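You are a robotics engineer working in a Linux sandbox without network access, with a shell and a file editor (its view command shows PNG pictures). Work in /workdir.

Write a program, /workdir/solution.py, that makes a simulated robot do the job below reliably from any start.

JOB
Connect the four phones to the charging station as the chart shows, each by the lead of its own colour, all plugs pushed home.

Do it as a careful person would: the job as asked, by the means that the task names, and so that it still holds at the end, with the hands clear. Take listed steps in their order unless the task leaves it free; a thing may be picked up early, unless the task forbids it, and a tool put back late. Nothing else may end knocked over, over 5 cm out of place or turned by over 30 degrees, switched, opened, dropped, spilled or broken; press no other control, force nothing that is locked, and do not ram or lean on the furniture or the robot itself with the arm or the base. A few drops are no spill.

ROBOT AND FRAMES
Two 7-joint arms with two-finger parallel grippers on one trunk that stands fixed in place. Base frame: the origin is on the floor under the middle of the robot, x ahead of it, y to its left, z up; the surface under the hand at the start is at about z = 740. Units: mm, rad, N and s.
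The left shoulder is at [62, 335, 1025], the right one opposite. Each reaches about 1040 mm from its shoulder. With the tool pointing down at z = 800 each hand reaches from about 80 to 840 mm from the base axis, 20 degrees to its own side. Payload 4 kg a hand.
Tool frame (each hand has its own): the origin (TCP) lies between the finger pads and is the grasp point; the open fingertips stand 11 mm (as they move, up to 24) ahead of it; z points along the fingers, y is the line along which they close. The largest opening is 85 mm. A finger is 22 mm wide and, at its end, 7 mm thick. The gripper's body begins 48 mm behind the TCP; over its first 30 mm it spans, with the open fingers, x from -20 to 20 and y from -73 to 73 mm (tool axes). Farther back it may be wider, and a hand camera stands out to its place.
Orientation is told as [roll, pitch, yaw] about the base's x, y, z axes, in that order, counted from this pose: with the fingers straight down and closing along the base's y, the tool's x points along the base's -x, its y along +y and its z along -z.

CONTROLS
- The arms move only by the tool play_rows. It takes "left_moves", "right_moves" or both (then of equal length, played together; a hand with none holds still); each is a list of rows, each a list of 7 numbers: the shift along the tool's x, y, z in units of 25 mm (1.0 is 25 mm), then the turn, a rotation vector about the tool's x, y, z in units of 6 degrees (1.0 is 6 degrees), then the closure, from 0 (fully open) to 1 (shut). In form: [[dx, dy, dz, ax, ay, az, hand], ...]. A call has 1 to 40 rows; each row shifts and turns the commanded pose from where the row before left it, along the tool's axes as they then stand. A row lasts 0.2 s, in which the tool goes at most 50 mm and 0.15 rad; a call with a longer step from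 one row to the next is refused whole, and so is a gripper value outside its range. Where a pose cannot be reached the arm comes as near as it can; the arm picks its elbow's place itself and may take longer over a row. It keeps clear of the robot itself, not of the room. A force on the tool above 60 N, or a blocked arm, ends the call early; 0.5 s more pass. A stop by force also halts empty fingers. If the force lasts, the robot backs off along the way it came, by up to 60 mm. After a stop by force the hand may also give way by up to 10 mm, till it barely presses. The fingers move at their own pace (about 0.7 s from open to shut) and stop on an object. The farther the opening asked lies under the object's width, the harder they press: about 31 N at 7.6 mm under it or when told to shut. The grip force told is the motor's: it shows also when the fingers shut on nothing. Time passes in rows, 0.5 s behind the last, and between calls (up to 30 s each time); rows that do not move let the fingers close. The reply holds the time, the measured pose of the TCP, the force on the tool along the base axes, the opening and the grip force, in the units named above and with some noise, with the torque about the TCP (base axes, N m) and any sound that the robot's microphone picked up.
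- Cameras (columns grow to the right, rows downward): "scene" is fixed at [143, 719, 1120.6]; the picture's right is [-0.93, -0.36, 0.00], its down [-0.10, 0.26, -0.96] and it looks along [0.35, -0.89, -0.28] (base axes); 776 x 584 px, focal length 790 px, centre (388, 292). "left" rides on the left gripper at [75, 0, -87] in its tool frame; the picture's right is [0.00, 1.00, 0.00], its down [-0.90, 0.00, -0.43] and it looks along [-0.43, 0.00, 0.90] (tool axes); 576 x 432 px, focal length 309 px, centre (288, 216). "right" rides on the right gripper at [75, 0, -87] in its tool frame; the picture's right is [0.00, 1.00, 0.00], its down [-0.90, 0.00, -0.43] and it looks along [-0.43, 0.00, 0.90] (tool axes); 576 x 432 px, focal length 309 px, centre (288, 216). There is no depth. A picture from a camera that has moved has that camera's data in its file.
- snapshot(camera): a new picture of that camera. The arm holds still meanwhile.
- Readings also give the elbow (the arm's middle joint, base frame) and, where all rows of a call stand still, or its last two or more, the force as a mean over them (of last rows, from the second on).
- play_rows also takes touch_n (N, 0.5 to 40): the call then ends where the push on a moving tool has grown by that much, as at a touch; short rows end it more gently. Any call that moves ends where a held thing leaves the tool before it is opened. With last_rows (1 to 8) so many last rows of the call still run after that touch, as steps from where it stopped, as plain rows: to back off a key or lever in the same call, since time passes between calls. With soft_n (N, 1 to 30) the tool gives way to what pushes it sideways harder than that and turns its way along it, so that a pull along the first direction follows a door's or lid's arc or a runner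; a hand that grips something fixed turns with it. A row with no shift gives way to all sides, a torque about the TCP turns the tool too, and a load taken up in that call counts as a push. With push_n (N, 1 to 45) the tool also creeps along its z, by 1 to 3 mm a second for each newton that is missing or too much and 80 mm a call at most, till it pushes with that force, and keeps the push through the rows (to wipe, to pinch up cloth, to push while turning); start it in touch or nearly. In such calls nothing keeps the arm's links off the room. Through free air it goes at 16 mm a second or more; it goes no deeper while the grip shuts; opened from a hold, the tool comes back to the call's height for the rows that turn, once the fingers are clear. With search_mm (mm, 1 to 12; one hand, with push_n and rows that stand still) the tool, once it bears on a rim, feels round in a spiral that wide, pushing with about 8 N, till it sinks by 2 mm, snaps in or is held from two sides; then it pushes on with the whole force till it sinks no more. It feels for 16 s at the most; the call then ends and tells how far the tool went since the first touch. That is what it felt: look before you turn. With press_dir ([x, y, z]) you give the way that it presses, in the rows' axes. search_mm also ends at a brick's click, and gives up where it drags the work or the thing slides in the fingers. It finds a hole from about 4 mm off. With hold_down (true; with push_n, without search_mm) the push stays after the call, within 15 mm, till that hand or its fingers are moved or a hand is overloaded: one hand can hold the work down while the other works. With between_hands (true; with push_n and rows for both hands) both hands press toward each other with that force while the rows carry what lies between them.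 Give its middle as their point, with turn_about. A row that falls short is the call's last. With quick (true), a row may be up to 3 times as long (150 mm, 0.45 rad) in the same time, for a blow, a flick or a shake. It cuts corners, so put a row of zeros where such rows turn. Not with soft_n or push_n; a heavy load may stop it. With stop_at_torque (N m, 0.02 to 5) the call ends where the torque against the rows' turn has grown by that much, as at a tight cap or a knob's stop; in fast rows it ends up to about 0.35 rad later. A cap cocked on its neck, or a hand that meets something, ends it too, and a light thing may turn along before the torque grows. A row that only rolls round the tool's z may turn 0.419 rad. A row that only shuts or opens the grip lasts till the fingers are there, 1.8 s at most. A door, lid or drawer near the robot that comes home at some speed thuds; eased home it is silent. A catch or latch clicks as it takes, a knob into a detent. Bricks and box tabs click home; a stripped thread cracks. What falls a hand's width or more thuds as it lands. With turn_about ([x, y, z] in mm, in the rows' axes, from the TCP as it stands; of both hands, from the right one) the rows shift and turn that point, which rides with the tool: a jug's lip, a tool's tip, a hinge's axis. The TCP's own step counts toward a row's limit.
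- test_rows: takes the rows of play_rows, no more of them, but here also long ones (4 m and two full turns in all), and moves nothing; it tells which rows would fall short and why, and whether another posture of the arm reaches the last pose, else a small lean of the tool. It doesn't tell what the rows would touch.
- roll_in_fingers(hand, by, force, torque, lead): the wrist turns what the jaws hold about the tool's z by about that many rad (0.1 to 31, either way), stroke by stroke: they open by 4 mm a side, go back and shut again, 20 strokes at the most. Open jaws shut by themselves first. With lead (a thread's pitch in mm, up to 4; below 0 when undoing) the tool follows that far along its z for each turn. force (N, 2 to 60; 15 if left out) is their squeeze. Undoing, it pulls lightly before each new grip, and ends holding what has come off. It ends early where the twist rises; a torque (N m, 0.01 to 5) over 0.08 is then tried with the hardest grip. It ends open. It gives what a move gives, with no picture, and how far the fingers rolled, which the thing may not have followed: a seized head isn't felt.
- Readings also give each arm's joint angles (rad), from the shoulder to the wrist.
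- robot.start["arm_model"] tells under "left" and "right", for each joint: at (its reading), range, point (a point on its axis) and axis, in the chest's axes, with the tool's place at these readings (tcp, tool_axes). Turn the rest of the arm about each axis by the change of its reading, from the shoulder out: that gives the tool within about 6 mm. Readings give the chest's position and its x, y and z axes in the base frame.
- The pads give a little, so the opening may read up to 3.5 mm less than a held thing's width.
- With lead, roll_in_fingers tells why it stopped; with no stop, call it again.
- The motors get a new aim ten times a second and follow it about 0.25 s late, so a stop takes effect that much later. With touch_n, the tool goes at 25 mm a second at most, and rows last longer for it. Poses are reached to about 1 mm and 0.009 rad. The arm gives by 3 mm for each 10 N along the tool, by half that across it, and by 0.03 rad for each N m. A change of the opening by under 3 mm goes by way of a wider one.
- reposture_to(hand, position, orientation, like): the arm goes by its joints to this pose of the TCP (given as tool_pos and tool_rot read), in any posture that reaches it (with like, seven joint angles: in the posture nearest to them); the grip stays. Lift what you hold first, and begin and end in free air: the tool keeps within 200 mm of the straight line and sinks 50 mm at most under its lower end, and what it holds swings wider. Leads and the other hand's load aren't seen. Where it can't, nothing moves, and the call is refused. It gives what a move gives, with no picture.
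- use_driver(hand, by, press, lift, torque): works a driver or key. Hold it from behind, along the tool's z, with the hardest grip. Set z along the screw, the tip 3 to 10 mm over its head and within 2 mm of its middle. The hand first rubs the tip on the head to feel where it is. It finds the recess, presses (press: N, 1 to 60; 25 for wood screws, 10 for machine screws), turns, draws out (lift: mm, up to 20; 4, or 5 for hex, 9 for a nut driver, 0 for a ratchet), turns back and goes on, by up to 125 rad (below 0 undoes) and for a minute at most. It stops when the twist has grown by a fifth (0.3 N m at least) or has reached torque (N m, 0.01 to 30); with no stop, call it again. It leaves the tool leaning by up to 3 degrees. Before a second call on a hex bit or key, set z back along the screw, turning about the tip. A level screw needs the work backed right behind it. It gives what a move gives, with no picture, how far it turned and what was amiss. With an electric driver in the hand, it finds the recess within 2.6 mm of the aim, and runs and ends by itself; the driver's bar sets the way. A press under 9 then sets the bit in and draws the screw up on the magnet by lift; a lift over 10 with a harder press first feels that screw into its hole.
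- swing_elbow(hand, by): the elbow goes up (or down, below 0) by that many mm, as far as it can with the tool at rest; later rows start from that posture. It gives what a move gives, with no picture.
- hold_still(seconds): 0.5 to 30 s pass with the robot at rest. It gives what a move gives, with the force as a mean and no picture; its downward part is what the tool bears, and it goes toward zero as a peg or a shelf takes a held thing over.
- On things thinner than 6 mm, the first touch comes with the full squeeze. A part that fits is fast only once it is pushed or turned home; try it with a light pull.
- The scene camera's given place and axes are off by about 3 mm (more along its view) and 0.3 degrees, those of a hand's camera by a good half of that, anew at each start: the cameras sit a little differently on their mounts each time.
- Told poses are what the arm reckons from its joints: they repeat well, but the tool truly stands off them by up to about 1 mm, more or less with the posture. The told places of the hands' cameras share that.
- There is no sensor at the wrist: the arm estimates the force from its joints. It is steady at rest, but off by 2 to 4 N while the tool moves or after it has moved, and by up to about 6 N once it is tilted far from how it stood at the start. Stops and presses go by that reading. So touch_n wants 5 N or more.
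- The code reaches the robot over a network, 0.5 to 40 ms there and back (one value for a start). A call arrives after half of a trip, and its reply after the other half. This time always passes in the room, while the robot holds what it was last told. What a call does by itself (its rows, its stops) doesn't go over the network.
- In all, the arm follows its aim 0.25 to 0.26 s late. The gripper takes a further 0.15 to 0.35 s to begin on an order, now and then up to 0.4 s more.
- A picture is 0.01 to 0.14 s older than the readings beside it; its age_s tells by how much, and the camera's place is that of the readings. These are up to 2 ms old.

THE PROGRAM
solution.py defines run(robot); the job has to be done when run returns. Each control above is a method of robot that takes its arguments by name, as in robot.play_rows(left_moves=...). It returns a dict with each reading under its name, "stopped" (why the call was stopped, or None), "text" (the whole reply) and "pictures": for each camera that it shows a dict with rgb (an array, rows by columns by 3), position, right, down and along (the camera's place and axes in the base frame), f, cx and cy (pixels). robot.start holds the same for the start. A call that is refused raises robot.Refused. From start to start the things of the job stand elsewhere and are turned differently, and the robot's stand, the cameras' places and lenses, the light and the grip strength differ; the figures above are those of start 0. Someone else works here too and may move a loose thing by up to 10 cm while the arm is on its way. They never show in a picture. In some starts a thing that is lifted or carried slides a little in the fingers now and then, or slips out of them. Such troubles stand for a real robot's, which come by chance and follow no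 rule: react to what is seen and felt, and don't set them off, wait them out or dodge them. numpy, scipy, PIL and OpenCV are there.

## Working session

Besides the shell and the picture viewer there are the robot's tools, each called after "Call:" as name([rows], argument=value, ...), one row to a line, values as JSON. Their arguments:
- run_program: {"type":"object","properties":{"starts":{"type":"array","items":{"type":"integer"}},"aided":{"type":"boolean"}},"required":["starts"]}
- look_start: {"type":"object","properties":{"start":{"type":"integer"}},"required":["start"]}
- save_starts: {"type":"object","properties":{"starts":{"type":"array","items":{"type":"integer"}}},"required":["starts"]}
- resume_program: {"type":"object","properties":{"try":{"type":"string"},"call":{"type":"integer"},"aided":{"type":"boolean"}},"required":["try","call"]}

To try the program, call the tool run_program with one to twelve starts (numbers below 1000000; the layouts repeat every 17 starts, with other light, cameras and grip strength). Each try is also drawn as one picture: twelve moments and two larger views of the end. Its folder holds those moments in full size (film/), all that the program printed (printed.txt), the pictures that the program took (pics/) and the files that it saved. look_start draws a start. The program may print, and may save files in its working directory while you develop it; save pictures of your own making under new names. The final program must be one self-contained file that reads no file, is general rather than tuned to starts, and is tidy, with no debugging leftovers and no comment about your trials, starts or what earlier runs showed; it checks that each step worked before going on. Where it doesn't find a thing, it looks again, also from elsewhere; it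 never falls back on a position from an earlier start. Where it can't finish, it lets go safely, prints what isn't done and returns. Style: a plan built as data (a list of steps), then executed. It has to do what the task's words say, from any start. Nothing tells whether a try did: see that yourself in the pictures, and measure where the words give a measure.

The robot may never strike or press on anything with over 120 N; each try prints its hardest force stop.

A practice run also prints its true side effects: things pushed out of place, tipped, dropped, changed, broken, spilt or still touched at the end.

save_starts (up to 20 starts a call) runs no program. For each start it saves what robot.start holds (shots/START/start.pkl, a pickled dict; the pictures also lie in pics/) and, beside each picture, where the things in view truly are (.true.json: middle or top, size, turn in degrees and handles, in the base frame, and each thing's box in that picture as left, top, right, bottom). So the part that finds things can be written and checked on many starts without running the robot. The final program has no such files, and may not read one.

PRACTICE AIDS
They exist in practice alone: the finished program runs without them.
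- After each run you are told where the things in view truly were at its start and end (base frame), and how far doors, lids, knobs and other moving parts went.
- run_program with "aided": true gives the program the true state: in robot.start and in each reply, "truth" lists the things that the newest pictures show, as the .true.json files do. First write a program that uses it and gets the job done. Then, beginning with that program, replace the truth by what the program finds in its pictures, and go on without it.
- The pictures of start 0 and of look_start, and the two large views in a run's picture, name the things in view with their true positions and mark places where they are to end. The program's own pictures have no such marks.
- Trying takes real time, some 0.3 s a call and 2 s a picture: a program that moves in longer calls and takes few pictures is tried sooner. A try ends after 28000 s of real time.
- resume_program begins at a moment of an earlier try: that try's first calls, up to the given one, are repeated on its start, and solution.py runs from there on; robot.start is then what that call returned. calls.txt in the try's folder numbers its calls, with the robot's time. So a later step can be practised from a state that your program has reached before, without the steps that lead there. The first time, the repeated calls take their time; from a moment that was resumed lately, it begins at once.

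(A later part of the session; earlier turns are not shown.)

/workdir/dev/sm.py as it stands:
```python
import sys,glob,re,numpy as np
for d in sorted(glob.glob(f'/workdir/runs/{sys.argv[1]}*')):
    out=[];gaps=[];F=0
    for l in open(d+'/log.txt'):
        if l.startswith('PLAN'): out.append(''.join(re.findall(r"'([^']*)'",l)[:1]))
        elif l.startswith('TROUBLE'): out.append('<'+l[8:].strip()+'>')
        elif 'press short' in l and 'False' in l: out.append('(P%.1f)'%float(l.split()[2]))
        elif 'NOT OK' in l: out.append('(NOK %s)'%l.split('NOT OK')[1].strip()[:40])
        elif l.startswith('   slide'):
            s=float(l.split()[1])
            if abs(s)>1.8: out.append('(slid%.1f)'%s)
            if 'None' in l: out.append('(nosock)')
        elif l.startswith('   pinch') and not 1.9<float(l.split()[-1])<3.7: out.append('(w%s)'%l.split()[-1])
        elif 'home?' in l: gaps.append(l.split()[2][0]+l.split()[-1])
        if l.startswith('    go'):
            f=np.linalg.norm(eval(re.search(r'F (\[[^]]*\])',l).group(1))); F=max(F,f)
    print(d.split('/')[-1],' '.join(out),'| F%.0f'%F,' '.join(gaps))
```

Call:
run_program(starts=[17,22,25,28,29,31,32,33])

```text
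start 17: the program ran to its end; ended at 761 s after 498 calls; force stops 0; side effects: none; picture: runs/020_start17/film.png
truly, at the start (base frame, mm): red lead middle [375.0, -122.0, 742.0]; wide red plug middle [491.0, -90.0, 744.0], turned -99.0 degrees; slim red plug middle [473.0, -188.0, 743.0], turned -99.0 degrees; green lead middle [466.0, 214.0, 742.0]; wide green plug middle [584.0, 196.0, 744.0], turned -123.0 degrees; slim green plug middle [529.0, 113.0, 743.0], turned -124.0 degrees; yellow lead middle [360.0, -202.0, 743.0]; wide yellow plug middle [459.0, -136.0, 744.0], turned -81.0 degrees; slim yellow plug middle [474.0, -235.0, 743.0], turned -81.0 degrees; blue lead middle [409.0, 49.0, 742.0]; wide blue plug middle [528.0, 50.0, 744.0], turned -114.0 degrees; slim blue plug middle [486.0, -41.0, 743.0], turned -114.0 degrees; return label middle [568.0, -455.0, 815.0], turned -90.0 degrees; slim charger middle [420.0, -405.0, 748.0], turned 0.0 degrees; blue cased phone middle [646.0, -273.0, 771.0], turned -90.0 degrees; yellow cased phone middle [646.0, -193.0, 771.0], turned -90.0 degrees
truly, at the end (base frame, mm): red lead middle [486.0, 49.0, 762.0]; wide red plug middle [566.0, -33.0, 774.0], turned -90.0 degrees; slim red plug middle [567.0, 143.0, 771.0], turned -90.0 degrees; green lead middle [482.0, -11.0, 758.0]; wide green plug middle [567.0, -97.0, 774.0], turned -90.0 degrees; slim green plug middle [567.0, 63.0, 771.0], turned -90.0 degrees; yellow lead middle [469.0, -97.0, 755.0]; wide yellow plug middle [567.0, -1.0, 774.0], turned -90.0 degrees; slim yellow plug middle [568.0, -193.0, 771.0], turned -90.0 degrees; blue lead middle [464.0, -200.0, 754.0]; wide blue plug middle [566.0, -129.0, 774.0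], turned -90.0 degrees; slim blue plug middle [568.0, -273.0, 771.0], turned -90.0 degrees; return label middle [568.0, -455.0, 815.0], turned -90.0 degrees; foam-packed phone middle [420.0, -495.0, 748.0], turned 0.0 degrees; label feeder middle [616.0, -455.0, 777.0], turned -90.0 degrees; slim charger middle [420.0, -405.0, 748.0], turned 0.0 degrees
truly, parts that move: teal mailer left inner wall turns from 90 (shut) to 0 (open) degrees: -0 at the start, -0 to -0 on the way, -0 at the end
chart: red to port 2, green to port 4, yellow to port 1, blue to port 5
done: all plugs are home
END 8 maps 15

start 22: the program ran to its end; ended at 794 s after 498 calls; force stops 0; side effects: none; picture: runs/020_start22/film.png
truly, at the start (base frame, mm): red lead middle [309.0, -102.0, 742.0]; wide red plug middle [410.0, -38.0, 744.0], turned -83.0 degrees; slim red plug middle [422.0, -138.0, 743.0], turned -83.0 degrees; green lead middle [373.0, 158.0, 742.0]; wide green plug middle [455.0, 244.0, 744.0], turned -68.0 degrees; slim green plug middle [492.0, 152.0, 743.0], turned -69.0 degrees; yellow lead middle [343.0, -189.0, 742.0]; wide yellow plug middle [472.0, -179.0, 744.0], turned -125.0 degrees; slim yellow plug middle [414.0, -261.0, 743.0], turned -125.0 degrees; blue lead middle [319.0, 99.0, 744.0]; wide blue plug middle [438.0, 81.0, 745.0], turned -122.0 degrees; slim blue plug middle [383.0, 1.0, 743.0], turned -121.0 degrees; red cased phone middle [596.0, 193.0, 771.0], turned -90.0 degrees; green cased phone middle [596.0, 113.0, 771.0], turned -90.0 degrees; return label middle [518.0, -405.0, 815.0], turned -90.0 degrees; blue cased phone middle [596.0, -223.0, 771.0], turned -90.0 degrees
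truly, at the end (base frame, mm): red lead middle [439.0, 98.0, 758.0]; wide red plug middle [517.0, 17.0, 774.0], turned -90.0 degrees; slim red plug middle [517.0, 194.0, 771.0], turned -90.0 degrees; green lead middle [428.0, 47.0, 770.0]; wide green plug middle [517.0, -47.0, 774.0], turned -90.0 degrees; slim green plug middle [517.0, 113.0, 771.0], turned -90.0 degrees; yellow lead middle [421.0, -63.0, 760.0]; wide yellow plug middle [517.0, 49.0, 774.0], turned -90.0 degrees; slim yellow plug middle [518.0, -143.0, 771.0], turned -90.0 degrees; blue lead middle [414.0, -151.0, 754.0]; wide blue plug middle [517.0, -79.0, 774.0], turned -90.0 degrees; slim blue plug middle [518.0, -223.0, 771.0], turned -90.0 degrees; return label middle [518.0, -405.0, 815.0], turned -90.0 degrees; label feeder middle [566.0, -405.0, 777.0], turned -90.0 degrees; foam-packed phone middle [370.0, -445.0, 748.0], turned 0.0 degrees; teal mailer left inner wall middle [397.0, -550.0, 741.0], turned to -0.0 degrees (shut 90.0, open 0.0)
truly, parts that move: teal mailer left inner wall turns from 90 (shut) to 0 (open) degrees: -0 at the start, -0 to -0 on the way, -0 at the end
chart: red to port 2, green to port 4, yellow to port 1, blue to port 5
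done: all plugs are home
END 8 maps 15

start 25: the program ran to its end; ended at 720 s after 472 calls; force stops 0; side effects: none; picture: runs/020_start25/film.png
truly, at the start (base frame, mm): red lead middle [380.0, -78.0, 742.0]; wide red plug middle [461.0, 10.0, 744.0], turned -68.0 degrees; slim red plug middle [499.0, -82.0, 743.0], turned -68.0 degrees; green lead middle [292.0, 223.0, 742.0]; wide green plug middle [395.0, 281.0, 744.0], turned -85.0 degrees; slim green plug middle [403.0, 182.0, 743.0], turned -86.0 degrees; yellow lead middle [393.0, -229.0, 742.0]; wide yellow plug middle [490.0, -172.0, 744.0], turned -79.0 degrees; slim yellow plug middle [509.0, -270.0, 743.0], turned -79.0 degrees; blue lead middle [344.0, 177.0, 743.0]; wide blue plug middle [462.0, 165.0, 744.0], turned -121.0 degrees; slim blue plug middle [411.0, 79.0, 743.0], turned -121.0 degrees; red cased phone middle [596.0, 243.0, 771.0], turned -90.0 degrees; yellow cased phone middle [596.0, -93.0, 771.0], turned -90.0 degrees; blue cased phone middle [596.0, -173.0, 771.0], turned -90.0 degrees; green cased phone middle [596.0, 163.0, 771.0], turned -90.0 degrees
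truly, at the end (base frame, mm): red lead middle [426.0, 156.0, 771.0]; wide red plug middle [517.0, 67.0, 774.0], turned -90.0 degrees; slim red plug middle [517.0, 243.0, 771.0], turned -90.0 degrees; green lead middle [433.0, 88.0, 758.0]; wide green plug middle [517.0, 3.0, 774.0], turned -90.0 degrees; slim green plug middle [517.0, 163.0, 771.0], turned -90.0 degrees; yellow lead middle [419.0, 10.0, 756.0]; wide yellow plug middle [517.0, 99.0, 774.0], turned -90.0 degrees; slim yellow plug middle [517.0, -93.0, 771.0], turned -90.0 degrees; blue lead middle [414.0, -102.0, 754.0]; wide blue plug middle [517.0, -29.0, 774.0], turned -90.0 degrees; slim blue plug middle [518.0, -173.0, 771.0], turned -90.0 degrees; return label middle [518.0, -355.0, 815.0], turned -90.0 degrees; label feeder middle [566.0, -355.0, 777.0], turned -90.0 degrees; teal mailer left inner wall middle [397.0, -500.0, 741.0], turned to -0.0 degrees (shut 90.0, open 0.0); teal mailer left wall top middle [397.0, -531.0, 741.0], turned to -0.0 degrees (shut 90.0, open 0.0)
truly, parts that move: teal mailer left inner wall turns from 90 (shut) to 0 (open) degrees: -0 at the start, -0 to -0 on the way, -0 at the end; teal mailer left wall top turns from 90 (shut) to 0 (open) degrees: -0 at the start, -0 to -0 on the way, -0 at the end
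chart: red to port 2, green to port 4, yellow to port 1, blue to port 5
done: all plugs are home
END 8 maps 14

start 28: the program ran to its end; ended at 778 s after 497 calls; force stops 0; side effects: none; picture: runs/020_start28/film.png
truly, at the start (base frame, mm): red lead middle [266.0, -52.0, 743.0]; wide red plug middle [383.0, -28.0, 744.0], turned -103.0 degrees; slim red plug middle [359.0, -126.0, 744.0], turned -103.0 degrees; green lead middle [302.0, 94.0, 742.0]; wide green plug middle [409.0, 146.0, 744.0], turned -89.0 degrees; slim green plug middle [410.0, 46.0, 743.0], turned -89.0 degrees; yellow lead middle [339.0, -321.0, 742.0]; wide yellow plug middle [457.0, -323.0, 744.0], turned -116.0 degrees; slim yellow plug middle [414.0, -413.0, 743.0], turned -116.0 degrees; blue lead middle [336.0, -126.0, 742.0]; wide blue plug middle [445.0, -79.0, 744.0], turned -91.0 degrees; slim blue plug middle [443.0, -179.0, 743.0], turned -91.0 degrees; return label middle [468.0, -505.0, 815.0], turned -90.0 degrees; label feeder middle [516.0, -505.0, 777.0], turned -90.0 degrees; blue cased phone middle [546.0, -323.0, 771.0], turned -90.0 degrees; yellow cased phone middle [546.0, -243.0, 771.0], turned -90.0 degrees
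truly, at the end (base frame, mm): red lead middle [371.0, -3.0, 767.0]; wide red plug middle [467.0, -83.0, 774.0], turned -90.0 degrees; slim red plug middle [467.0, 93.0, 771.0], turned -90.0 degrees; green lead middle [380.0, -57.0, 770.0]; wide green plug middle [467.0, -147.0, 774.0], turned -90.0 degrees; slim green plug middle [467.0, 13.0, 770.0], turned -90.0 degrees; yellow lead middle [368.0, -147.0, 757.0]; wide yellow plug middle [467.0, -51.0, 774.0], turned -90.0 degrees; slim yellow plug middle [468.0, -243.0, 771.0], turned -90.0 degrees; blue lead middle [364.0, -251.0, 754.0]; wide blue plug middle [467.0, -179.0, 774.0], turned -90.0 degrees; slim blue plug middle [468.0, -323.0, 771.0], turned -90.0 degrees; return label middle [468.0, -505.0, 815.0], turned -90.0 degrees; label feeder middle [516.0, -505.0, 777.0], turned -90.0 degrees; blue cased phone middle [546.0, -323.0, 771.0], turned -90.0 degrees; slim charger middle [320.0, -455.0, 748.0], turned 0.0 degrees
chart: red to port 2, green to port 4, yellow to port 1, blue to port 5
done: all plugs are home
END 8 maps 15

start 29: the program ran to its end; ended at 661 s after 437 calls; force stops 0; side effects: none; picture: runs/020_start29/film.png
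truly, at the start (base frame, mm): red lead middle [329.0, -155.0, 742.0]; wide red plug middle [445.0, -131.0, 744.0], turned -103.0 degrees; slim red plug middle [422.0, -228.0, 743.0], turned -103.0 degrees; green lead middle [333.0, 13.0, 742.0]; wide green plug middle [439.0, 67.0, 744.0], turned -88.0 degrees; slim green plug middle [443.0, -33.0, 743.0], turned -88.0 degrees; yellow lead middle [367.0, -368.0, 742.0]; wide yellow plug middle [475.0, -320.0, 744.0], turned -91.0 degrees; slim yellow plug middle [474.0, -420.0, 743.0], turned -91.0 degrees; blue lead middle [381.0, -31.0, 743.0]; wide blue plug middle [488.0, 22.0, 744.0], turned -88.0 degrees; slim blue plug middle [490.0, -77.0, 743.0], turned -88.0 degrees; return label middle [518.0, -505.0, 815.0], turned -90.0 degrees; blue cased phone middle [596.0, -323.0, 771.0], turned -90.0 degrees; yellow cased phone middle [596.0, -243.0, 771.0], turned -90.0 degrees; slim charger middle [370.0, -455.0, 748.0], turned 0.0 degrees
truly, at the end (base frame, mm): red lead middle [428.0, 9.0, 770.0]; wide red plug middle [517.0, -83.0, 774.0], turned -90.0 degrees; slim red plug middle [517.0, 93.0, 771.0], turned -90.0 degrees; green lead middle [433.0, -61.0, 759.0]; wide green plug middle [517.0, -147.0, 774.0], turned -90.0 degrees; slim green plug middle [517.0, 13.0, 771.0], turned -90.0 degrees; yellow lead middle [418.0, -147.0, 756.0]; wide yellow plug middle [517.0, -51.0, 774.0], turned -90.0 degrees; slim yellow plug middle [518.0, -243.0, 771.0], turned -90.0 degrees; blue lead middle [414.0, -249.0, 755.0]; wide blue plug middle [517.0, -179.0, 774.0], turned -90.0 degrees; slim blue plug middle [518.0, -323.0, 771.0], turned -90.0 degrees; return label middle [518.0, -505.0, 815.0], turned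 -90.0 degrees; label feeder middle [566.0, -505.0, 777.0], turned -90.0 degrees; slim charger middle [370.0, -455.0, 748.0], turned 0.0 degrees; foam-packed phone middle [370.0, -545.0, 748.0], turned 0.0 degrees
truly, parts that move: teal mailer left inner wall turns from 90 (shut) to 0 (open) degrees: -0 at the start, -0 to -0 on the way, -0 at the end
chart: red to port 2, green to port 4, yellow to port 1, blue to port 5
done: all plugs are home
END 8 maps 13

start 31: the program ran to its end; ended at 812 s after 527 calls; force stops 0; side effects: none; picture: runs/020_start31/film.png
truly, at the start (base frame, mm): red lead middle [338.0, -117.0, 743.0]; wide red plug middle [398.0, -9.0, 745.0], turned -55.0 degrees; slim red plug middle [455.0, -103.0, 743.0], turned -55.0 degrees; green lead middle [276.0, 168.0, 742.0]; wide green plug middle [393.0, 190.0, 744.0], turned -104.0 degrees; slim green plug middle [368.0, 93.0, 743.0], turned -104.0 degrees; yellow lead middle [331.0, -338.0, 742.0]; wide yellow plug middle [405.0, -249.0, 744.0], turned -62.0 degrees; slim yellow plug middle [453.0, -337.0, 743.0], turned -62.0 degrees; blue lead middle [343.0, -2.0, 742.0]; wide blue plug middle [445.0, 59.0, 744.0], turned -83.0 degrees; slim blue plug middle [456.0, -40.0, 743.0], turned -83.0 degrees; red cased phone middle [596.0, 143.0, 771.0], turned -90.0 degrees; blue cased phone middle [596.0, -273.0, 771.0], turned -90.0 degrees; yellow cased phone middle [596.0, -193.0, 771.0], turned -90.0 degrees; return label middle [518.0, -455.0, 815.0], turned -90.0 degrees
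truly, at the end (base frame, mm): red lead middle [426.0, 55.0, 771.0]; wide red plug middle [517.0, -33.0, 774.0], turned -90.0 degrees; slim red plug middle [517.0, 143.0, 771.0], turned -90.0 degrees; green lead middle [426.0, -14.0, 768.0]; wide green plug middle [517.0, -97.0, 774.0], turned -90.0 degrees; slim green plug middle [517.0, 63.0, 771.0], turned -90.0 degrees; yellow lead middle [418.0, -93.0, 756.0]; wide yellow plug middle [517.0, -1.0, 774.0], turned -90.0 degrees; slim yellow plug middle [517.0, -193.0, 771.0], turned -90.0 degrees; blue lead middle [414.0, -201.0, 755.0]; wide blue plug middle [517.0, -129.0, 774.0], turned -90.0 degrees; slim blue plug middle [518.0, -273.0, 771.0], turned -90.0 degrees; return label middle [518.0, -455.0, 815.0], turned -90.0 degrees; label feeder middle [566.0, -455.0, 777.0], turned -90.0 degrees; foam-packed phone middle [370.0, -495.0, 748.0], turned 0.0 degrees; slim charger middle [370.0, -405.0, 748.0], turned 0.0 degrees
chart: red to port 2, green to port 4, yellow to port 1, blue to port 5
done: all plugs are home
END 8 maps 16

start 32: the program ran to its end; ended at 743 s after 496 calls; force stops 0; side effects: none; picture: runs/020_start32/film.png
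truly, at the start (base frame, mm): red lead middle [235.0, -69.0, 743.0]; wide red plug middle [330.0, 21.0, 745.0], turned -71.0 degrees; slim red plug middle [348.0, -111.0, 744.0], turned -79.0 degrees; green lead middle [299.0, 227.0, 742.0]; wide green plug middle [417.0, 217.0, 744.0], turned -120.0 degrees; slim green plug middle [368.0, 131.0, 743.0], turned -120.0 degrees; yellow lead middle [325.0, -125.0, 742.0]; wide yellow plug middle [441.0, -148.0, 744.0], turned -126.0 degrees; slim yellow plug middle [382.0, -229.0, 743.0], turned -126.0 degrees; blue lead middle [304.0, 22.0, 742.0]; wide blue plug middle [417.0, 55.0, 744.0], turned -97.0 degrees; slim blue plug middle [403.0, -46.0, 743.0], turned -98.0 degrees; green cased phone middle [546.0, 63.0, 771.0], turned -90.0 degrees; red cased phone middle [546.0, 143.0, 771.0], turned -90.0 degrees; yellow cased phone middle [546.0, -193.0, 771.0], turned -90.0 degrees; blue cased phone middle [546.0, -273.0, 771.0], turned -90.0 degrees
truly, at the end (base frame, mm): red lead middle [375.0, 53.0, 771.0]; wide red plug middle [467.0, -33.0, 774.0], turned -90.0 degrees; slim red plug middle [468.0, 143.0, 771.0], turned -90.0 degrees; green lead middle [376.0, -13.0, 768.0]; wide green plug middle [467.0, -97.0, 774.0], turned -90.0 degrees; slim green plug middle [467.0, 63.0, 771.0], turned -90.0 degrees; yellow lead middle [368.0, -97.0, 755.0]; wide yellow plug middle [467.0, -1.0, 774.0], turned -90.0 degrees; slim yellow plug middle [467.0, -193.0, 771.0], turned -90.0 degrees; blue lead middle [364.0, -201.0, 755.0]; wide blue plug middle [466.0, -129.0, 775.0], turned -90.0 degrees; slim blue plug middle [467.0, -273.0, 771.0], turned -90.0 degrees; return label middle [468.0, -455.0, 815.0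], turned -90.0 degrees; label feeder middle [516.0, -455.0, 777.0], turned -90.0 degrees; foam-packed phone middle [320.0, -495.0, 748.0], turned 0.0 degrees; slim charger middle [320.0, -405.0, 748.0], turned 0.0 degrees
chart: red to port 2, green to port 4, yellow to port 1, blue to port 5
done: all plugs are home
END 8 maps 15

start 33: the program ran to its end; ended at 739 s after 472 calls; force stops 0; side effects: none; picture: runs/020_start33/film.png
truly, at the start (base frame, mm): red lead middle [369.0, 30.0, 743.0]; wide red plug middle [488.0, 47.0, 744.0], turned -107.0 degrees; slim red plug middle [457.0, -49.0, 743.0], turned -106.0 degrees; green lead middle [388.0, 201.0, 742.0]; wide green plug middle [494.0, 254.0, 744.0], turned -88.0 degrees; slim green plug middle [497.0, 154.0, 743.0], turned -88.0 degrees; yellow lead middle [267.0, -189.0, 741.0]; wide yellow plug middle [351.0, -105.0, 744.0], turned -70.0 degrees; slim yellow plug middle [385.0, -199.0, 743.0], turned -70.0 degrees; blue lead middle [331.0, 47.0, 742.0]; wide blue plug middle [436.0, 105.0, 744.0], turned -87.0 degrees; slim blue plug middle [440.0, 5.0, 743.0], turned -87.0 degrees; return label middle [518.0, -405.0, 815.0], turned -90.0 degrees; red cased phone middle [596.0, 193.0, 771.0], turned -90.0 degrees; blue cased phone middle [596.0, -223.0, 771.0], turned -90.0 degrees; green cased phone middle [596.0, 113.0, 771.0], turned -90.0 degrees
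truly, at the end (base frame, mm): red lead middle [428.0, 112.0, 770.0]; wide red plug middle [517.0, 17.0, 774.0], turned -90.0 degrees; slim red plug middle [517.0, 193.0, 771.0], turned -90.0 degrees; green lead middle [433.0, 39.0, 759.0]; wide green plug middle [517.0, -47.0, 774.0], turned -90.0 degrees; slim green plug middle [517.0, 113.0, 771.0], turned -90.0 degrees; yellow lead middle [418.0, -47.0, 757.0]; wide yellow plug middle [517.0, 49.0, 774.0], turned -90.0 degrees; slim yellow plug middle [517.0, -143.0, 771.0], turned -90.0 degrees; blue lead middle [414.0, -150.0, 755.0]; wide blue plug middle [517.0, -79.0, 774.0], turned -90.0 degrees; slim blue plug middle [518.0, -223.0, 771.0], turned -90.0 degrees; return label middle [518.0, -405.0, 815.0], turned -90.0 degrees; label feeder middle [566.0, -405.0, 777.0], turned -90.0 degrees; foam-packed phone middle [370.0, -445.0, 748.0], turned 0.0 degrees; teal mailer left inner wall middle [397.0, -550.0, 741.0], turned to -0.0 degrees (shut 90.0, open 0.0)
truly, parts that move: teal mailer left inner wall turns from 90 (shut) to 0 (open) degrees: -0 at the start, -0 to -0 on the way, -0 at the end
chart: red to port 2, green to port 4, yellow to port 1, blue to port 5
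done: all plugs are home
END 8 maps 14
```

```bash
cd /workdir && python3 dev/sm.py 020; wc -l src/*.py dev/hook.py; cat build.sh; cat dev/lint.py
```

```text
020_start17 LEAD-g@278 LEAD-y@-250 LEAD-b@-206 in-wr in-sr in-sg in-wg (slid-2.4) LEAD-b@278 (w1.9) LEAD-y@-118 in-sy (slid1.8) in-wy LEAD-b@-228 (w1.6) in-wb in-sb  | F25 s-0.8 s-0.8 w0.4 w0.2 w0.4 w0.2 s-0.8 s-0.4
020_start22 LEAD-b@-250 LEAD-g@278 LEAD-r@-52 in-wr in-sr in-sg in-wg (slid-2.2) LEAD-b@278 LEAD-y@-96 in-sy in-wy LEAD-b@-206 in-wb in-sb  | F20 s-0.8 s-0.6 w0.2 w0.2 w0.4 w0.2 s-0.8 s-0.8
020_start25 LEAD-r@-118 LEAD-b@-250 in-sg in-wg in-wr in-sr LEAD-b@278 LEAD-y@-96 in-sy in-wy LEAD-b@-206 in-wb in-sb  | F22 s-1.0 s-0.6 w0.4 w0.0 w-0.2 w0.0 s-0.8 s-0.8
020_start28 (NOK None['right hand out of reach, approache) (NOK None['right hand out of reach, approache) (NOK None['right hand out of reach, approache) LEAD-r@-184 LEAD-b@-52 LEAD-g@278 LEAD-r@234 (w1.7) LEAD-y@102 in-sb in-wb LEAD-y@14 in-wy in-sy in-sr in-wr in-sg in-wg  | F20 s-0.6 s-0.8 w0.4 w0.0 w0.2 w0.2 s-0.8 s-0.6
020_start29 LEAD-r@-118 LEAD-b@278 in-sg in-wg in-wr in-sr LEAD-y@-96 in-sy in-wy (slid2.2) LEAD-b@-206 in-wb in-sb  | F22 s-0.8 s-0.6 w0.4 w0.2 w0.2 w0.4 s-0.6 s-0.6
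020_start31 LEAD-r@-74 LEAD-b@146 LEAD-r@278 hop-wy@-79 in-sy in-wy LEAD-b@-206 in-wb in-sb LEAD-r@-206 in-sg in-wg LEAD-r@256 in-sr in-wr  | F19 s-1.0 s-0.8 w0.2 w0.0 w0.0 w0.4 s-0.6 s-0.4
020_start32 hop-sr@-111 LEAD-r@-250 LEAD-b@212 LEAD-y@-52 in-sy in-wy LEAD-b@-118 in-sg in-wg LEAD-r@278 in-sr (slid-2.0) in-wr in-sb in-wb  | F18 s-0.8 s-0.6 w0.6 w0.4 w0.2 w0.4 s-0.8 s-0.6
020_start33 LEAD-r@-96 LEAD-b@-250 in-sg LEAD-r@-118 in-wg in-wr in-sr LEAD-b@278 in-sy in-wy LEAD-b@-206 in-wb in-sb  | F22 s-1.0 s-0.8 w0.4 w0.4 w0.2 w0.2 s-0.6 s-0.4
  137 src/p1_head.py
   92 src/p2_view.py
  177 src/p3_arm.py
  133 src/p4_bench.py
  274 src/p5_leads.py
  308 src/p6_plan.py
  156 src/p7_hand.py
  285 src/p8_job.py
   57 dev/hook.py
 1619 total
#!/bin/sh
cd /workdir; cat src/p*.py dev/hook.py > solution.py; python3 -m py_compile solution.py
import ast,sys,builtins,re,collections
src=open(sys.argv[1]).read(); t=ast.parse(src)
stored=set(dir(builtins)); loaded=collections.Counter(); attrs=set(); defs=set()
for n in ast.walk(t):
    if isinstance(n,ast.Name):
        if isinstance(n.ctx,ast.Load): loaded[n.id]+=1
        else: stored.add(n.id)
    elif isinstance(n,(ast.FunctionDef,ast.ClassDef)): stored.add(n.name); defs.add(n.name)
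    elif isinstance(n,ast.arg): stored.add(n.arg)
    elif isinstance(n,ast.alias): stored.add((n.asname or n.name).split('.')[0]); defs.add(n.asname or n.name)
    elif isinstance(n,ast.ExceptHandler) and n.name: stored.add(n.name)
    elif isinstance(n,ast.Attribute): attrs.add(n.attr)
    elif isinstance(n,ast.Constant) and isinstance(n.value,str): attrs.add(n.value)
print('undefined',set(loaded)-stored); print('unused',{d for d in (defs|stored)-set(dir(builtins)) if d not in loaded and d not in attrs and not d.startswith('_')})
```

```bash
cd /workdir && cat src/p1_head.py src/p2*.py src/p3*.py
```

```text
"""Connect four phones to a charging station, each by the lead of its colour, as a chart shows.

The robot finds the station and the phones, reads the chart and then repeats: map the leads,
plan an order of plug moves that does not tangle them, carry out the first step, check it.

Once the station is found, all poses are in its frame: the origin is on the table under the
middle of its front, x points into it, y to the left, z up. Units: mm, rad, N.
"""
import itertools
from collections import Counter, namedtuple
from dataclasses import dataclass, replace
from functools import cache, cached_property

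import cv2
import numpy as np
from scipy import ndimage, optimize
from scipy.spatial import cKDTree
from scipy.spatial.transform import Rotation

# ---------------------------------------------------------------- the robot

SIDE = {"left": 1, "right": -1}
TOOL_DOWN = np.diag([-1.0, 1.0, -1.0])
CAMERA_IN_TOOL = np.array([75.0, 0.0, -87.0])
ELBOW_OUT = [-0.9, 0.55, -1.1, 1.5, 0.45, 1.4, 2.6]
SHOULDER = np.array([62.0, 335.0, 1025.0])
UPRIGHT_REACH = (255.0, 700.0)  # level distances from the shoulder at which a hand can grip,
LEANING_REACH = (215.0, 725.0)  # and at which it can pinch
WRIST = 370.0                   # behind the fingertips
WRIST_RANGE = (270.0, 705.0)    # from the shoulder
TABLE_HEIGHT = 740.0
CLEAR_HEIGHT = 100.0            # of the TCP, with the fingers above all that stands on the table
FULL_OPENING = 85.3
FINGERTIP = 24.0                # ahead of the TCP, with the fingers nearly shut
FINGER_HALF_WIDTH = 11.0
FINGER_THICKNESS = 7.0
PAD_END, PAD_FAR, PAD_NEAR = 11.0, -11.0, 9.0   # edges of an open pad that its camera sees

# ---------------------------------------------------------------- the things

HUES = {                        # chroma of each colour, seen against the grey-blue mat
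    "red": (0.85, -0.40, -0.45),
    "green": (-0.36, 0.46, -0.10),
    "yellow": (0.54, 0.14, -0.68),
    "blue": (-0.45, -0.05, 0.50),
}
COLOURS = tuple(HUES)

Shape = namedtuple("Shape", "width height body metal rim socket_z")
SHAPES = {                      # each kind of plug, and the socket that takes it
    "wide": Shape(16.0, 8.0, 26.0, 9.0, (14.5, 6.7), 33.8),
    "slim": Shape(12.0, 6.5, 24.0, 6.5, (10.5, 4.6), 30.9),
}
OTHER_END = {"wide": "slim", "slim": "wide"}
SIDE_OF = {"wide": 1, "slim": -1}   # in a lead that lies untwisted, pointing at the station
GRIP_BACK = 3.2                 # the fingers hold a plug this far behind the middle of its body
PORT_PITCH = 32.0
PORT_COUNT = 5
PHONE_SIZE = (140.0, 66.0)
PHONE_TOP = 37.0
PHONE_SET_BACK = 0.6            # of a phone in its holder, from the station's front
STATION_TOP = 66.0
STATION_HALF_WIDTH = 80.0
BENCH_HALF_WIDTH = 250.0        # of the station with its phone holders
MAT_HALF_WIDTH, MAT_DEPTH = 325.0, 279.0    # of the clear space before them
CABLE_LENGTH = 372.0
CABLE_POINTS = 63               # by which a cable's course is told
CABLE_RADIUS = 1.8
BARRED = 30.0                   # the cost of what should not be done; a move costs about 1
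FAR_AWAY = np.array([[1e4, 1e4]])


class Trouble(Exception):
    """A step did not work out."""


class Awkward(Trouble):
    """A plug can't be taken as it lies."""


# ---------------------------------------------------------------- geometry

def turn(yaw=0.0, pitch=0.0, roll=0.0):
    return Rotation.from_euler("xyz", [roll, pitch, yaw]).as_matrix()


def tool_axes(yaw=0.0, pitch=0.0, roll=0.0):
    return turn(yaw, pitch, roll) @ TOOL_DOWN


def heading(yaw):
    return np.stack([np.cos(yaw), np.sin(yaw)], axis=-1)


def bearing(vector):
    return np.arctan2(vector[..., 1], vector[..., 0])


def wrap(angle):
    return (angle + np.pi) % (2 * np.pi) - np.pi


def grid(*ranges):
    """All combinations of the given values, the coordinates in the last axis."""
    return np.stack(np.meshgrid(*ranges, indexing="ij"), axis=-1).astype(float)


def span(half, step):
    return np.linspace(-half, half, 2 * int(round(half / step)) + 1)


def run_along(line):
    """The length of a line of points up to each of them."""
    return np.r_[0, np.cumsum(np.linalg.norm(np.diff(line, axis=0), axis=1))]


def resampled(line, count):
    """So many evenly spaced points along a line of points."""
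    lengths = run_along(line)
    marks = np.linspace(0, lengths[-1], count)
    return np.stack([np.interp(marks, lengths, values) for values in line.T], axis=1)


def maximise(score, start, steps):
    """The local maximum of score near start, and its value."""
    start = np.asarray(start, float)
    simplex = np.vstack([start, start + np.diag(steps)])
    best = optimize.minimize(lambda x: -score(x), start, method="Nelder-Mead",
                             options={"initial_simplex": simplex, "xatol": 2e-3, "fatol": 1e-4})
    return best.x, -best.fun


def lookup(image, pixels, outside=0.0):
    """Interpolated values of a one-channel image at (column, row) positions."""
    return ndimage.map_coordinates(image, [pixels[..., 1], pixels[..., 0]], order=1, cval=outside)


# ---------------------------------------------------------------- pictures

class View:
    """A picture with its camera; the rows of axes are the camera's right, down and along."""

    def __init__(self, rgb, position, axes, focal, centre, mat=None):
        self.rgb, self.position, self.axes = np.asarray(rgb, np.float32), position, axes
        self.focal, self.centre = focal, np.asarray(centre) - 0.5
        self.grey = self.rgb.mean(axis=2)
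        self.mat = np.median(self.rgb[:len(rgb) // 2], axis=(0, 1)) if mat is None else mat
        self.strength = self.colour_strength()
        self.label = np.where(self.strength.max(axis=0) > 0.45, self.strength.argmax(axis=0), -1)

    def colour_strength(self):
        """For each colour, an image that is about 1 where it shows and 0 elsewhere."""
        relative = cv2.GaussianBlur(self.rgb, (0, 0), 0.5) / self.mat
        mean = relative.mean(axis=2, keepdims=True)
        chroma = (relative - mean) / (mean + 0.15)
        hues = np.array(list(HUES.values()))
        sizes = np.linalg.norm(hues, axis=1)
        along = chroma @ hues.T / sizes
        fits = along > 0.87 * np.linalg.norm(chroma, axis=2, keepdims=True)
        return np.moveaxis(along / sizes * fits, 2, 0).astype(np.float32)

    def strength_of(self, colour):
        return self.strength[COLOURS.index(colour)]

    def project(self, points):
        local = (points - self.position) @ self.axes.T
        return self.centre + self.focal * local[..., :2] / np.maximum(local[..., 2:], 1.0)

    def at_height(self, pixels, z):
        """Where the rays through these pixels meet the level z."""
        rays = (pixels - self.centre) / self.focal @ self.axes[:2] + self.axes[2]
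        return self.position + rays * ((z - self.position[2]) / rays[..., 2])[..., None]

    def sample(self, image, points, outside=0.0):
        return lookup(image, self.project(points), outside)

    def spots_of_others(self, colour, z):
        """Where things of any other colour than this show, taken to be at the level z."""
        pixels = np.argwhere((self.label >= 0) & ~self.near[COLOURS.index(colour)])[:, ::-1]
        return self.at_height(pixels, z)[:, :2]

    def shows(self, points, labels):
        """1 where a point shows in the colour of its label, -1 where it has none, 0 if it is hidden."""
        column, row = np.moveaxis(np.rint(self.project(points)).astype(int), -1, 0)
        rows, columns = self.label.shape
        between_fingers = (np.abs(column - columns / 2) < 0.15 * columns) & (row < 0.88 * rows)
        seen = (column >= 0) & (column < columns) & (row >= 0) & ((row < 0.57 * rows) | between_fingers)
        row, column = row * seen, column * seen
        exact = self.label[row, column]
        return seen * np.select([exact == labels, self.near[labels, row, column], exact < 0], [1.0, 0.6, -1.0])

    @cached_property
    def near(self):
        """For each colour, the pixels that have it or lie next to one that has."""
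        return ndimage.maximum_filter(self.label == np.arange(len(COLOURS))[:, None, None], (1, 5, 5))


def mount_error(view, opening):
    """How far the camera truly sits off its told place, from the edges of the open finger pads.

    The view is in tool axes. Gives the shift and the turn, or None if the pads don't stand out.
    """
    half = opening / 2
    edges = [([(x, half, PAD_END) for x in np.linspace(-6, 8, 12)], (-1.0, -0.2)),
             ([(PAD_FAR, half, z) for z in np.linspace(-20, 4, 16)], (-0.9, 0.4)),
             ([(PAD_NEAR, half + y, PAD_END) for y in np.linspace(1, 6, 8)], (0.0, -1.0))]
    points = np.array([(x, s * y, z) for s in (1, -1) for line, _ in edges for x, y, z in line])
    outward = np.array([(s * u, v) for s in (1, -1) for line, (u, v) in edges for _ in line])

    def contrast(error, grey, reach):
        seen = (points - view.position - error[:3]) @ roll_of(error) + view.position
        pixels = view.project(seen)
        return lookup(grey, pixels + reach * outward) - lookup(grey, pixels - reach * outward)

    def roll_of(error):
        return Rotation.from_rotvec(view.axes[2] * error[3] / 100).as_matrix()

    level = np.median(view.grey[:len(view.grey) // 2])
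    grey = np.minimum(view.grey / level, 1.3)
    coarse, fine = (cv2.GaussianBlur(grey, (0, 0), blur) for blur in (2.5, 0.9))
    guesses = grid(span(6, 1.5), span(6, 1.5), span(9, 1.5), [0]).reshape(-1, 4)
    error = max(guesses, key=lambda e: contrast(e, coarse, 3).mean())
    error, _ = maximise(lambda e: contrast(e, coarse, 3).mean(), error, [1, 1, 1, 0.5])
    error, _ = maximise(lambda e: contrast(e, fine, 1).mean(), error, [0.3, 0.3, 0.3, 0.3])
    if np.mean(contrast(error, fine, 1) > 0.08) < 0.85:
        return None
    return error[:3], roll_of(error)


# ---------------------------------------------------------------- the arms

def pose_of(place, yaw=0.0, pitch=0.0, roll=0.0, point=(0.0, 0.0, 0.0)):
    """The pose (x, y, z, yaw, pitch, roll) that brings a point of the tool to a place."""
    return np.r_[np.asarray(place, float) - tool_axes(yaw, pitch, roll) @ point, yaw, pitch, roll]


def camera_at(place, yaw=0.0, pitch=0.0):
    return pose_of(place, yaw, pitch, point=CAMERA_IN_TOOL)


def fingertips_at(spot, height, yaw=0.0):
    return pose_of([spot[0], spot[1], height + FINGERTIP], yaw)


def shifted(pose, x=0.0, y=0.0, z=0.0):
    return pose + [x, y, z, 0, 0, 0]


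def raised(pose):
    return shifted(pose, z=max(CLEAR_HEIGHT - pose[2], 0))


class Arm:
    """One arm with its camera. It keeps count of the commanded pose, which no reading tells."""

    def __init__(self, robot, side):
        self.robot, self.side, self.sign = robot, side, SIDE[side]
        self.reading = robot.start
        self.origin, self.frame = np.array([0.0, 0.0, TABLE_HEIGHT]), np.eye(3)
        self.camera_shift, self.camera_turn, self.mat = np.zeros(3), np.eye(3), None
        self.opening = self.width
        self.aim = np.zeros(6)
        self.aim = self.pose

    def set_frame(self, origin, yaw):
        """Count poses from a new frame, itself given in the present one."""
        self.aim[:3] = (self.aim[:3] - origin) @ turn(yaw)
        self.aim[3] -= yaw
        self.origin, self.frame = self.origin + self.frame @ origin, self.frame @ turn(yaw)

    @property
    def pose(self):
        roll, pitch, yaw = self.reading[f"{self.side}_tool_rot"]
        yaw = self.aim[3] + wrap(yaw - bearing(self.frame[:, 0]) - self.aim[3])
        place = (self.reading[f"{self.side}_tool_pos"] - self.origin) @ self.frame
        return np.r_[place, yaw, pitch, roll]

    @property
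    def width(self):
        return self.reading[f"{self.side}_width"]

    def place_of(self, point):
        """Where a point that rides with the tool is now."""
        pose = self.pose
        return pose[:3] + tool_axes(*pose[3:]) @ point

    @property
    def shoulder(self):
        return (SHOULDER * [1, self.sign, 1] - self.origin) @ self.frame

    def strain(self, *spots, reach=UPRIGHT_REACH):
        """The cost of getting to all of these spots."""
        stretches = np.linalg.norm([spot[:2] for spot in spots] - self.shoulder[:2], axis=1)
        return stretches.max() / 2000 + BARRED * (stretches.min() < reach[0] or stretches.max() > reach[1])

    def leaning_to(self, spot, height, yaw):
        """The pose with the fingertips over a spot, leaning as far as the wrist's range needs."""
        away = np.r_[spot, height] - self.shoulder
        leans = span(0.35, 0.01)
        wrist = np.hypot(np.hypot(*away[:2]) - WRIST * np.sin(leans), away[2] + WRIST * np.cos(leans))
        lean = leans[np.argmin(np.abs(wrist - np.clip(wrist, *WRIST_RANGE)) + np.abs(leans))]
        forward, sideways = lean * heading(bearing(away) - yaw)
        return pose_of([*spot, height], yaw, -forward, sideways, point=(0, 0, FINGERTIP))

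    def rows_through(self, poses, step, swing=0.14):
        rows, last = [], self.aim
        closure = float(np.clip(1 - self.opening / FULL_OPENING, 0, 1))
        for pose in poses:
            change = pose - last
            count = max(np.linalg.norm(change[:3]) / step, np.abs(change[3:]).sum() / swing)
            for here in np.linspace(last, pose, int(count) + 2)[1:]:
                axes = tool_axes(*last[3:])
                spin = Rotation.from_matrix(axes.T @ tool_axes(*here[3:])).as_rotvec(degrees=True)
                rows.append([*((here - last)[:3] @ axes / 25).tolist(), *(spin / 6).tolist(), closure])
                last = here
        return rows

    def can_go(self, *poses):
        rows = self.rows_through(poses, 100.0, 0.5)[:40]
        return "fall short" not in self.robot.test_rows(**{f"{self.side}_moves": rows})["text"]

    def go(self, *poses, opening=None, step=45.0, pressing=False, tries=4):
        """Move through the poses; True if nothing stopped the arm or held it back."""
        self.opening = self.opening if opening is None else opening
        rows = self.rows_through(poses, step)
        for first in range(0, len(rows), 40):
            self.reading = self.robot.play_rows(**{f"{self.side}_moves": rows[first:first + 40]})
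            if self.reading["stopped"] or "out of reach" in self.reading["text"]:
                self.aim[3] = (self.aim[3] + poses[-1][3]) / 2
                self.aim = self.pose
                brushed = self.opening > 0 and "left the tool" in str(self.reading["stopped"])
                return brushed and tries > 1 and self.go(*poses[-2:], step=step, pressing=pressing, tries=tries - 1)
        self.aim = poses[-1].copy()
        if pressing:
            return True
        error = self.pose - self.aim
        if np.linalg.norm(error[:3]) > 5.0 or np.abs(error[3:]).max() > 0.04:
            self.aim = self.pose
            return False
        return True

    def settle(self, pose):
        """Go to a pose close by, making up for how far the hand stands off its aim."""
        self.aim[:3] = self.pose[:3]
        return self.go(pose, step=6.0)

    def travel(self, pose, opening=None):
        """Go to a pose by way of a height that clears the bench."""
        if self.aim[2] < CLEAR_HEIGHT - 5:
            self.go(raised(self.aim), step=25.0)
        way = [raised(pose), pose] if pose[2] < CLEAR_HEIGHT else [pose]
        return self.go(*way, opening=opening)

    def park(self):
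        """Stand clear with the elbow outward, where the joints have most room."""
        place = np.array([470.0, self.sign * 470.0, 1060.0])
        pose = pose_of((place - self.origin) @ self.frame, -bearing(self.frame[:, 0]))
        if np.allclose(self.aim, pose):
            return
        if self.aim[2] < 250:
            self.travel(pose, FULL_OPENING)
        try:
            self.reading = self.robot.reposture_to(hand=self.side, position=place.tolist(),
                                                   orientation=[0.0, 0.0, 0.0], like=ELBOW_OUT)
            self.aim = pose
        except self.robot.Refused:
            self.travel(pose)

    def wait(self, seconds):
        self.reading = self.robot.hold_still(seconds=seconds)

    def grip(self, opening):
        self.go(self.aim, opening=opening, pressing=True)

    def look(self, in_tool_axes=False):
        picture = self.robot.snapshot(camera=self.side)["pictures"][self.side]
        pose = self.pose
        tool = tool_axes(*pose[3:])
        position = ((picture["position"] - self.origin) @ self.frame - pose[:3]) @ tool
        axes = np.array([picture[name] for name in ("right", "down", "along")]) @ self.frame @ tool
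        position, axes = position + self.camera_shift, axes @ self.camera_turn.T
        if not in_tool_axes:
            position, axes = pose[:3] + tool @ position, axes @ tool.T
        return View(picture["rgb"], position, axes, picture["f"], (picture["cx"], picture["cy"]), self.mat)

    def look_down(self, spot, yaw=0.0):
        """A close view from straight above a spot, the hand turned from yaw only as its reach needs."""
        yaws = yaw + self.sign * np.array([0, 0.4, 0.8, 1.2, 1.6]) * (1 if yaw * self.sign < 1.2 else -1)
        yaw = min(yaws, key=lambda yaw: self.strain(camera_at([*spot, 0], yaw)) > BARRED)
        return self.look_from([*spot, CLEAR_HEIGHT - CAMERA_IN_TOOL[2]], yaw)

    def measure_mount(self, spots):
        """Over a spot of plain mat on this arm's side, find how its camera sits and what grey is."""
        for x, y in spots:
            self.travel(camera_at([x, self.sign * y, 187]), FULL_OPENING)
            view = self.look(in_tool_axes=True)
            self.mat, error = view.mat, mount_error(view, self.width)
            if error:
                self.camera_shift, self.camera_turn = error
                return

    def look_from(self, place, yaw=0.0, pitch=0.0):
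        self.travel(camera_at(place, yaw, pitch), FULL_OPENING)
        return self.look()
```

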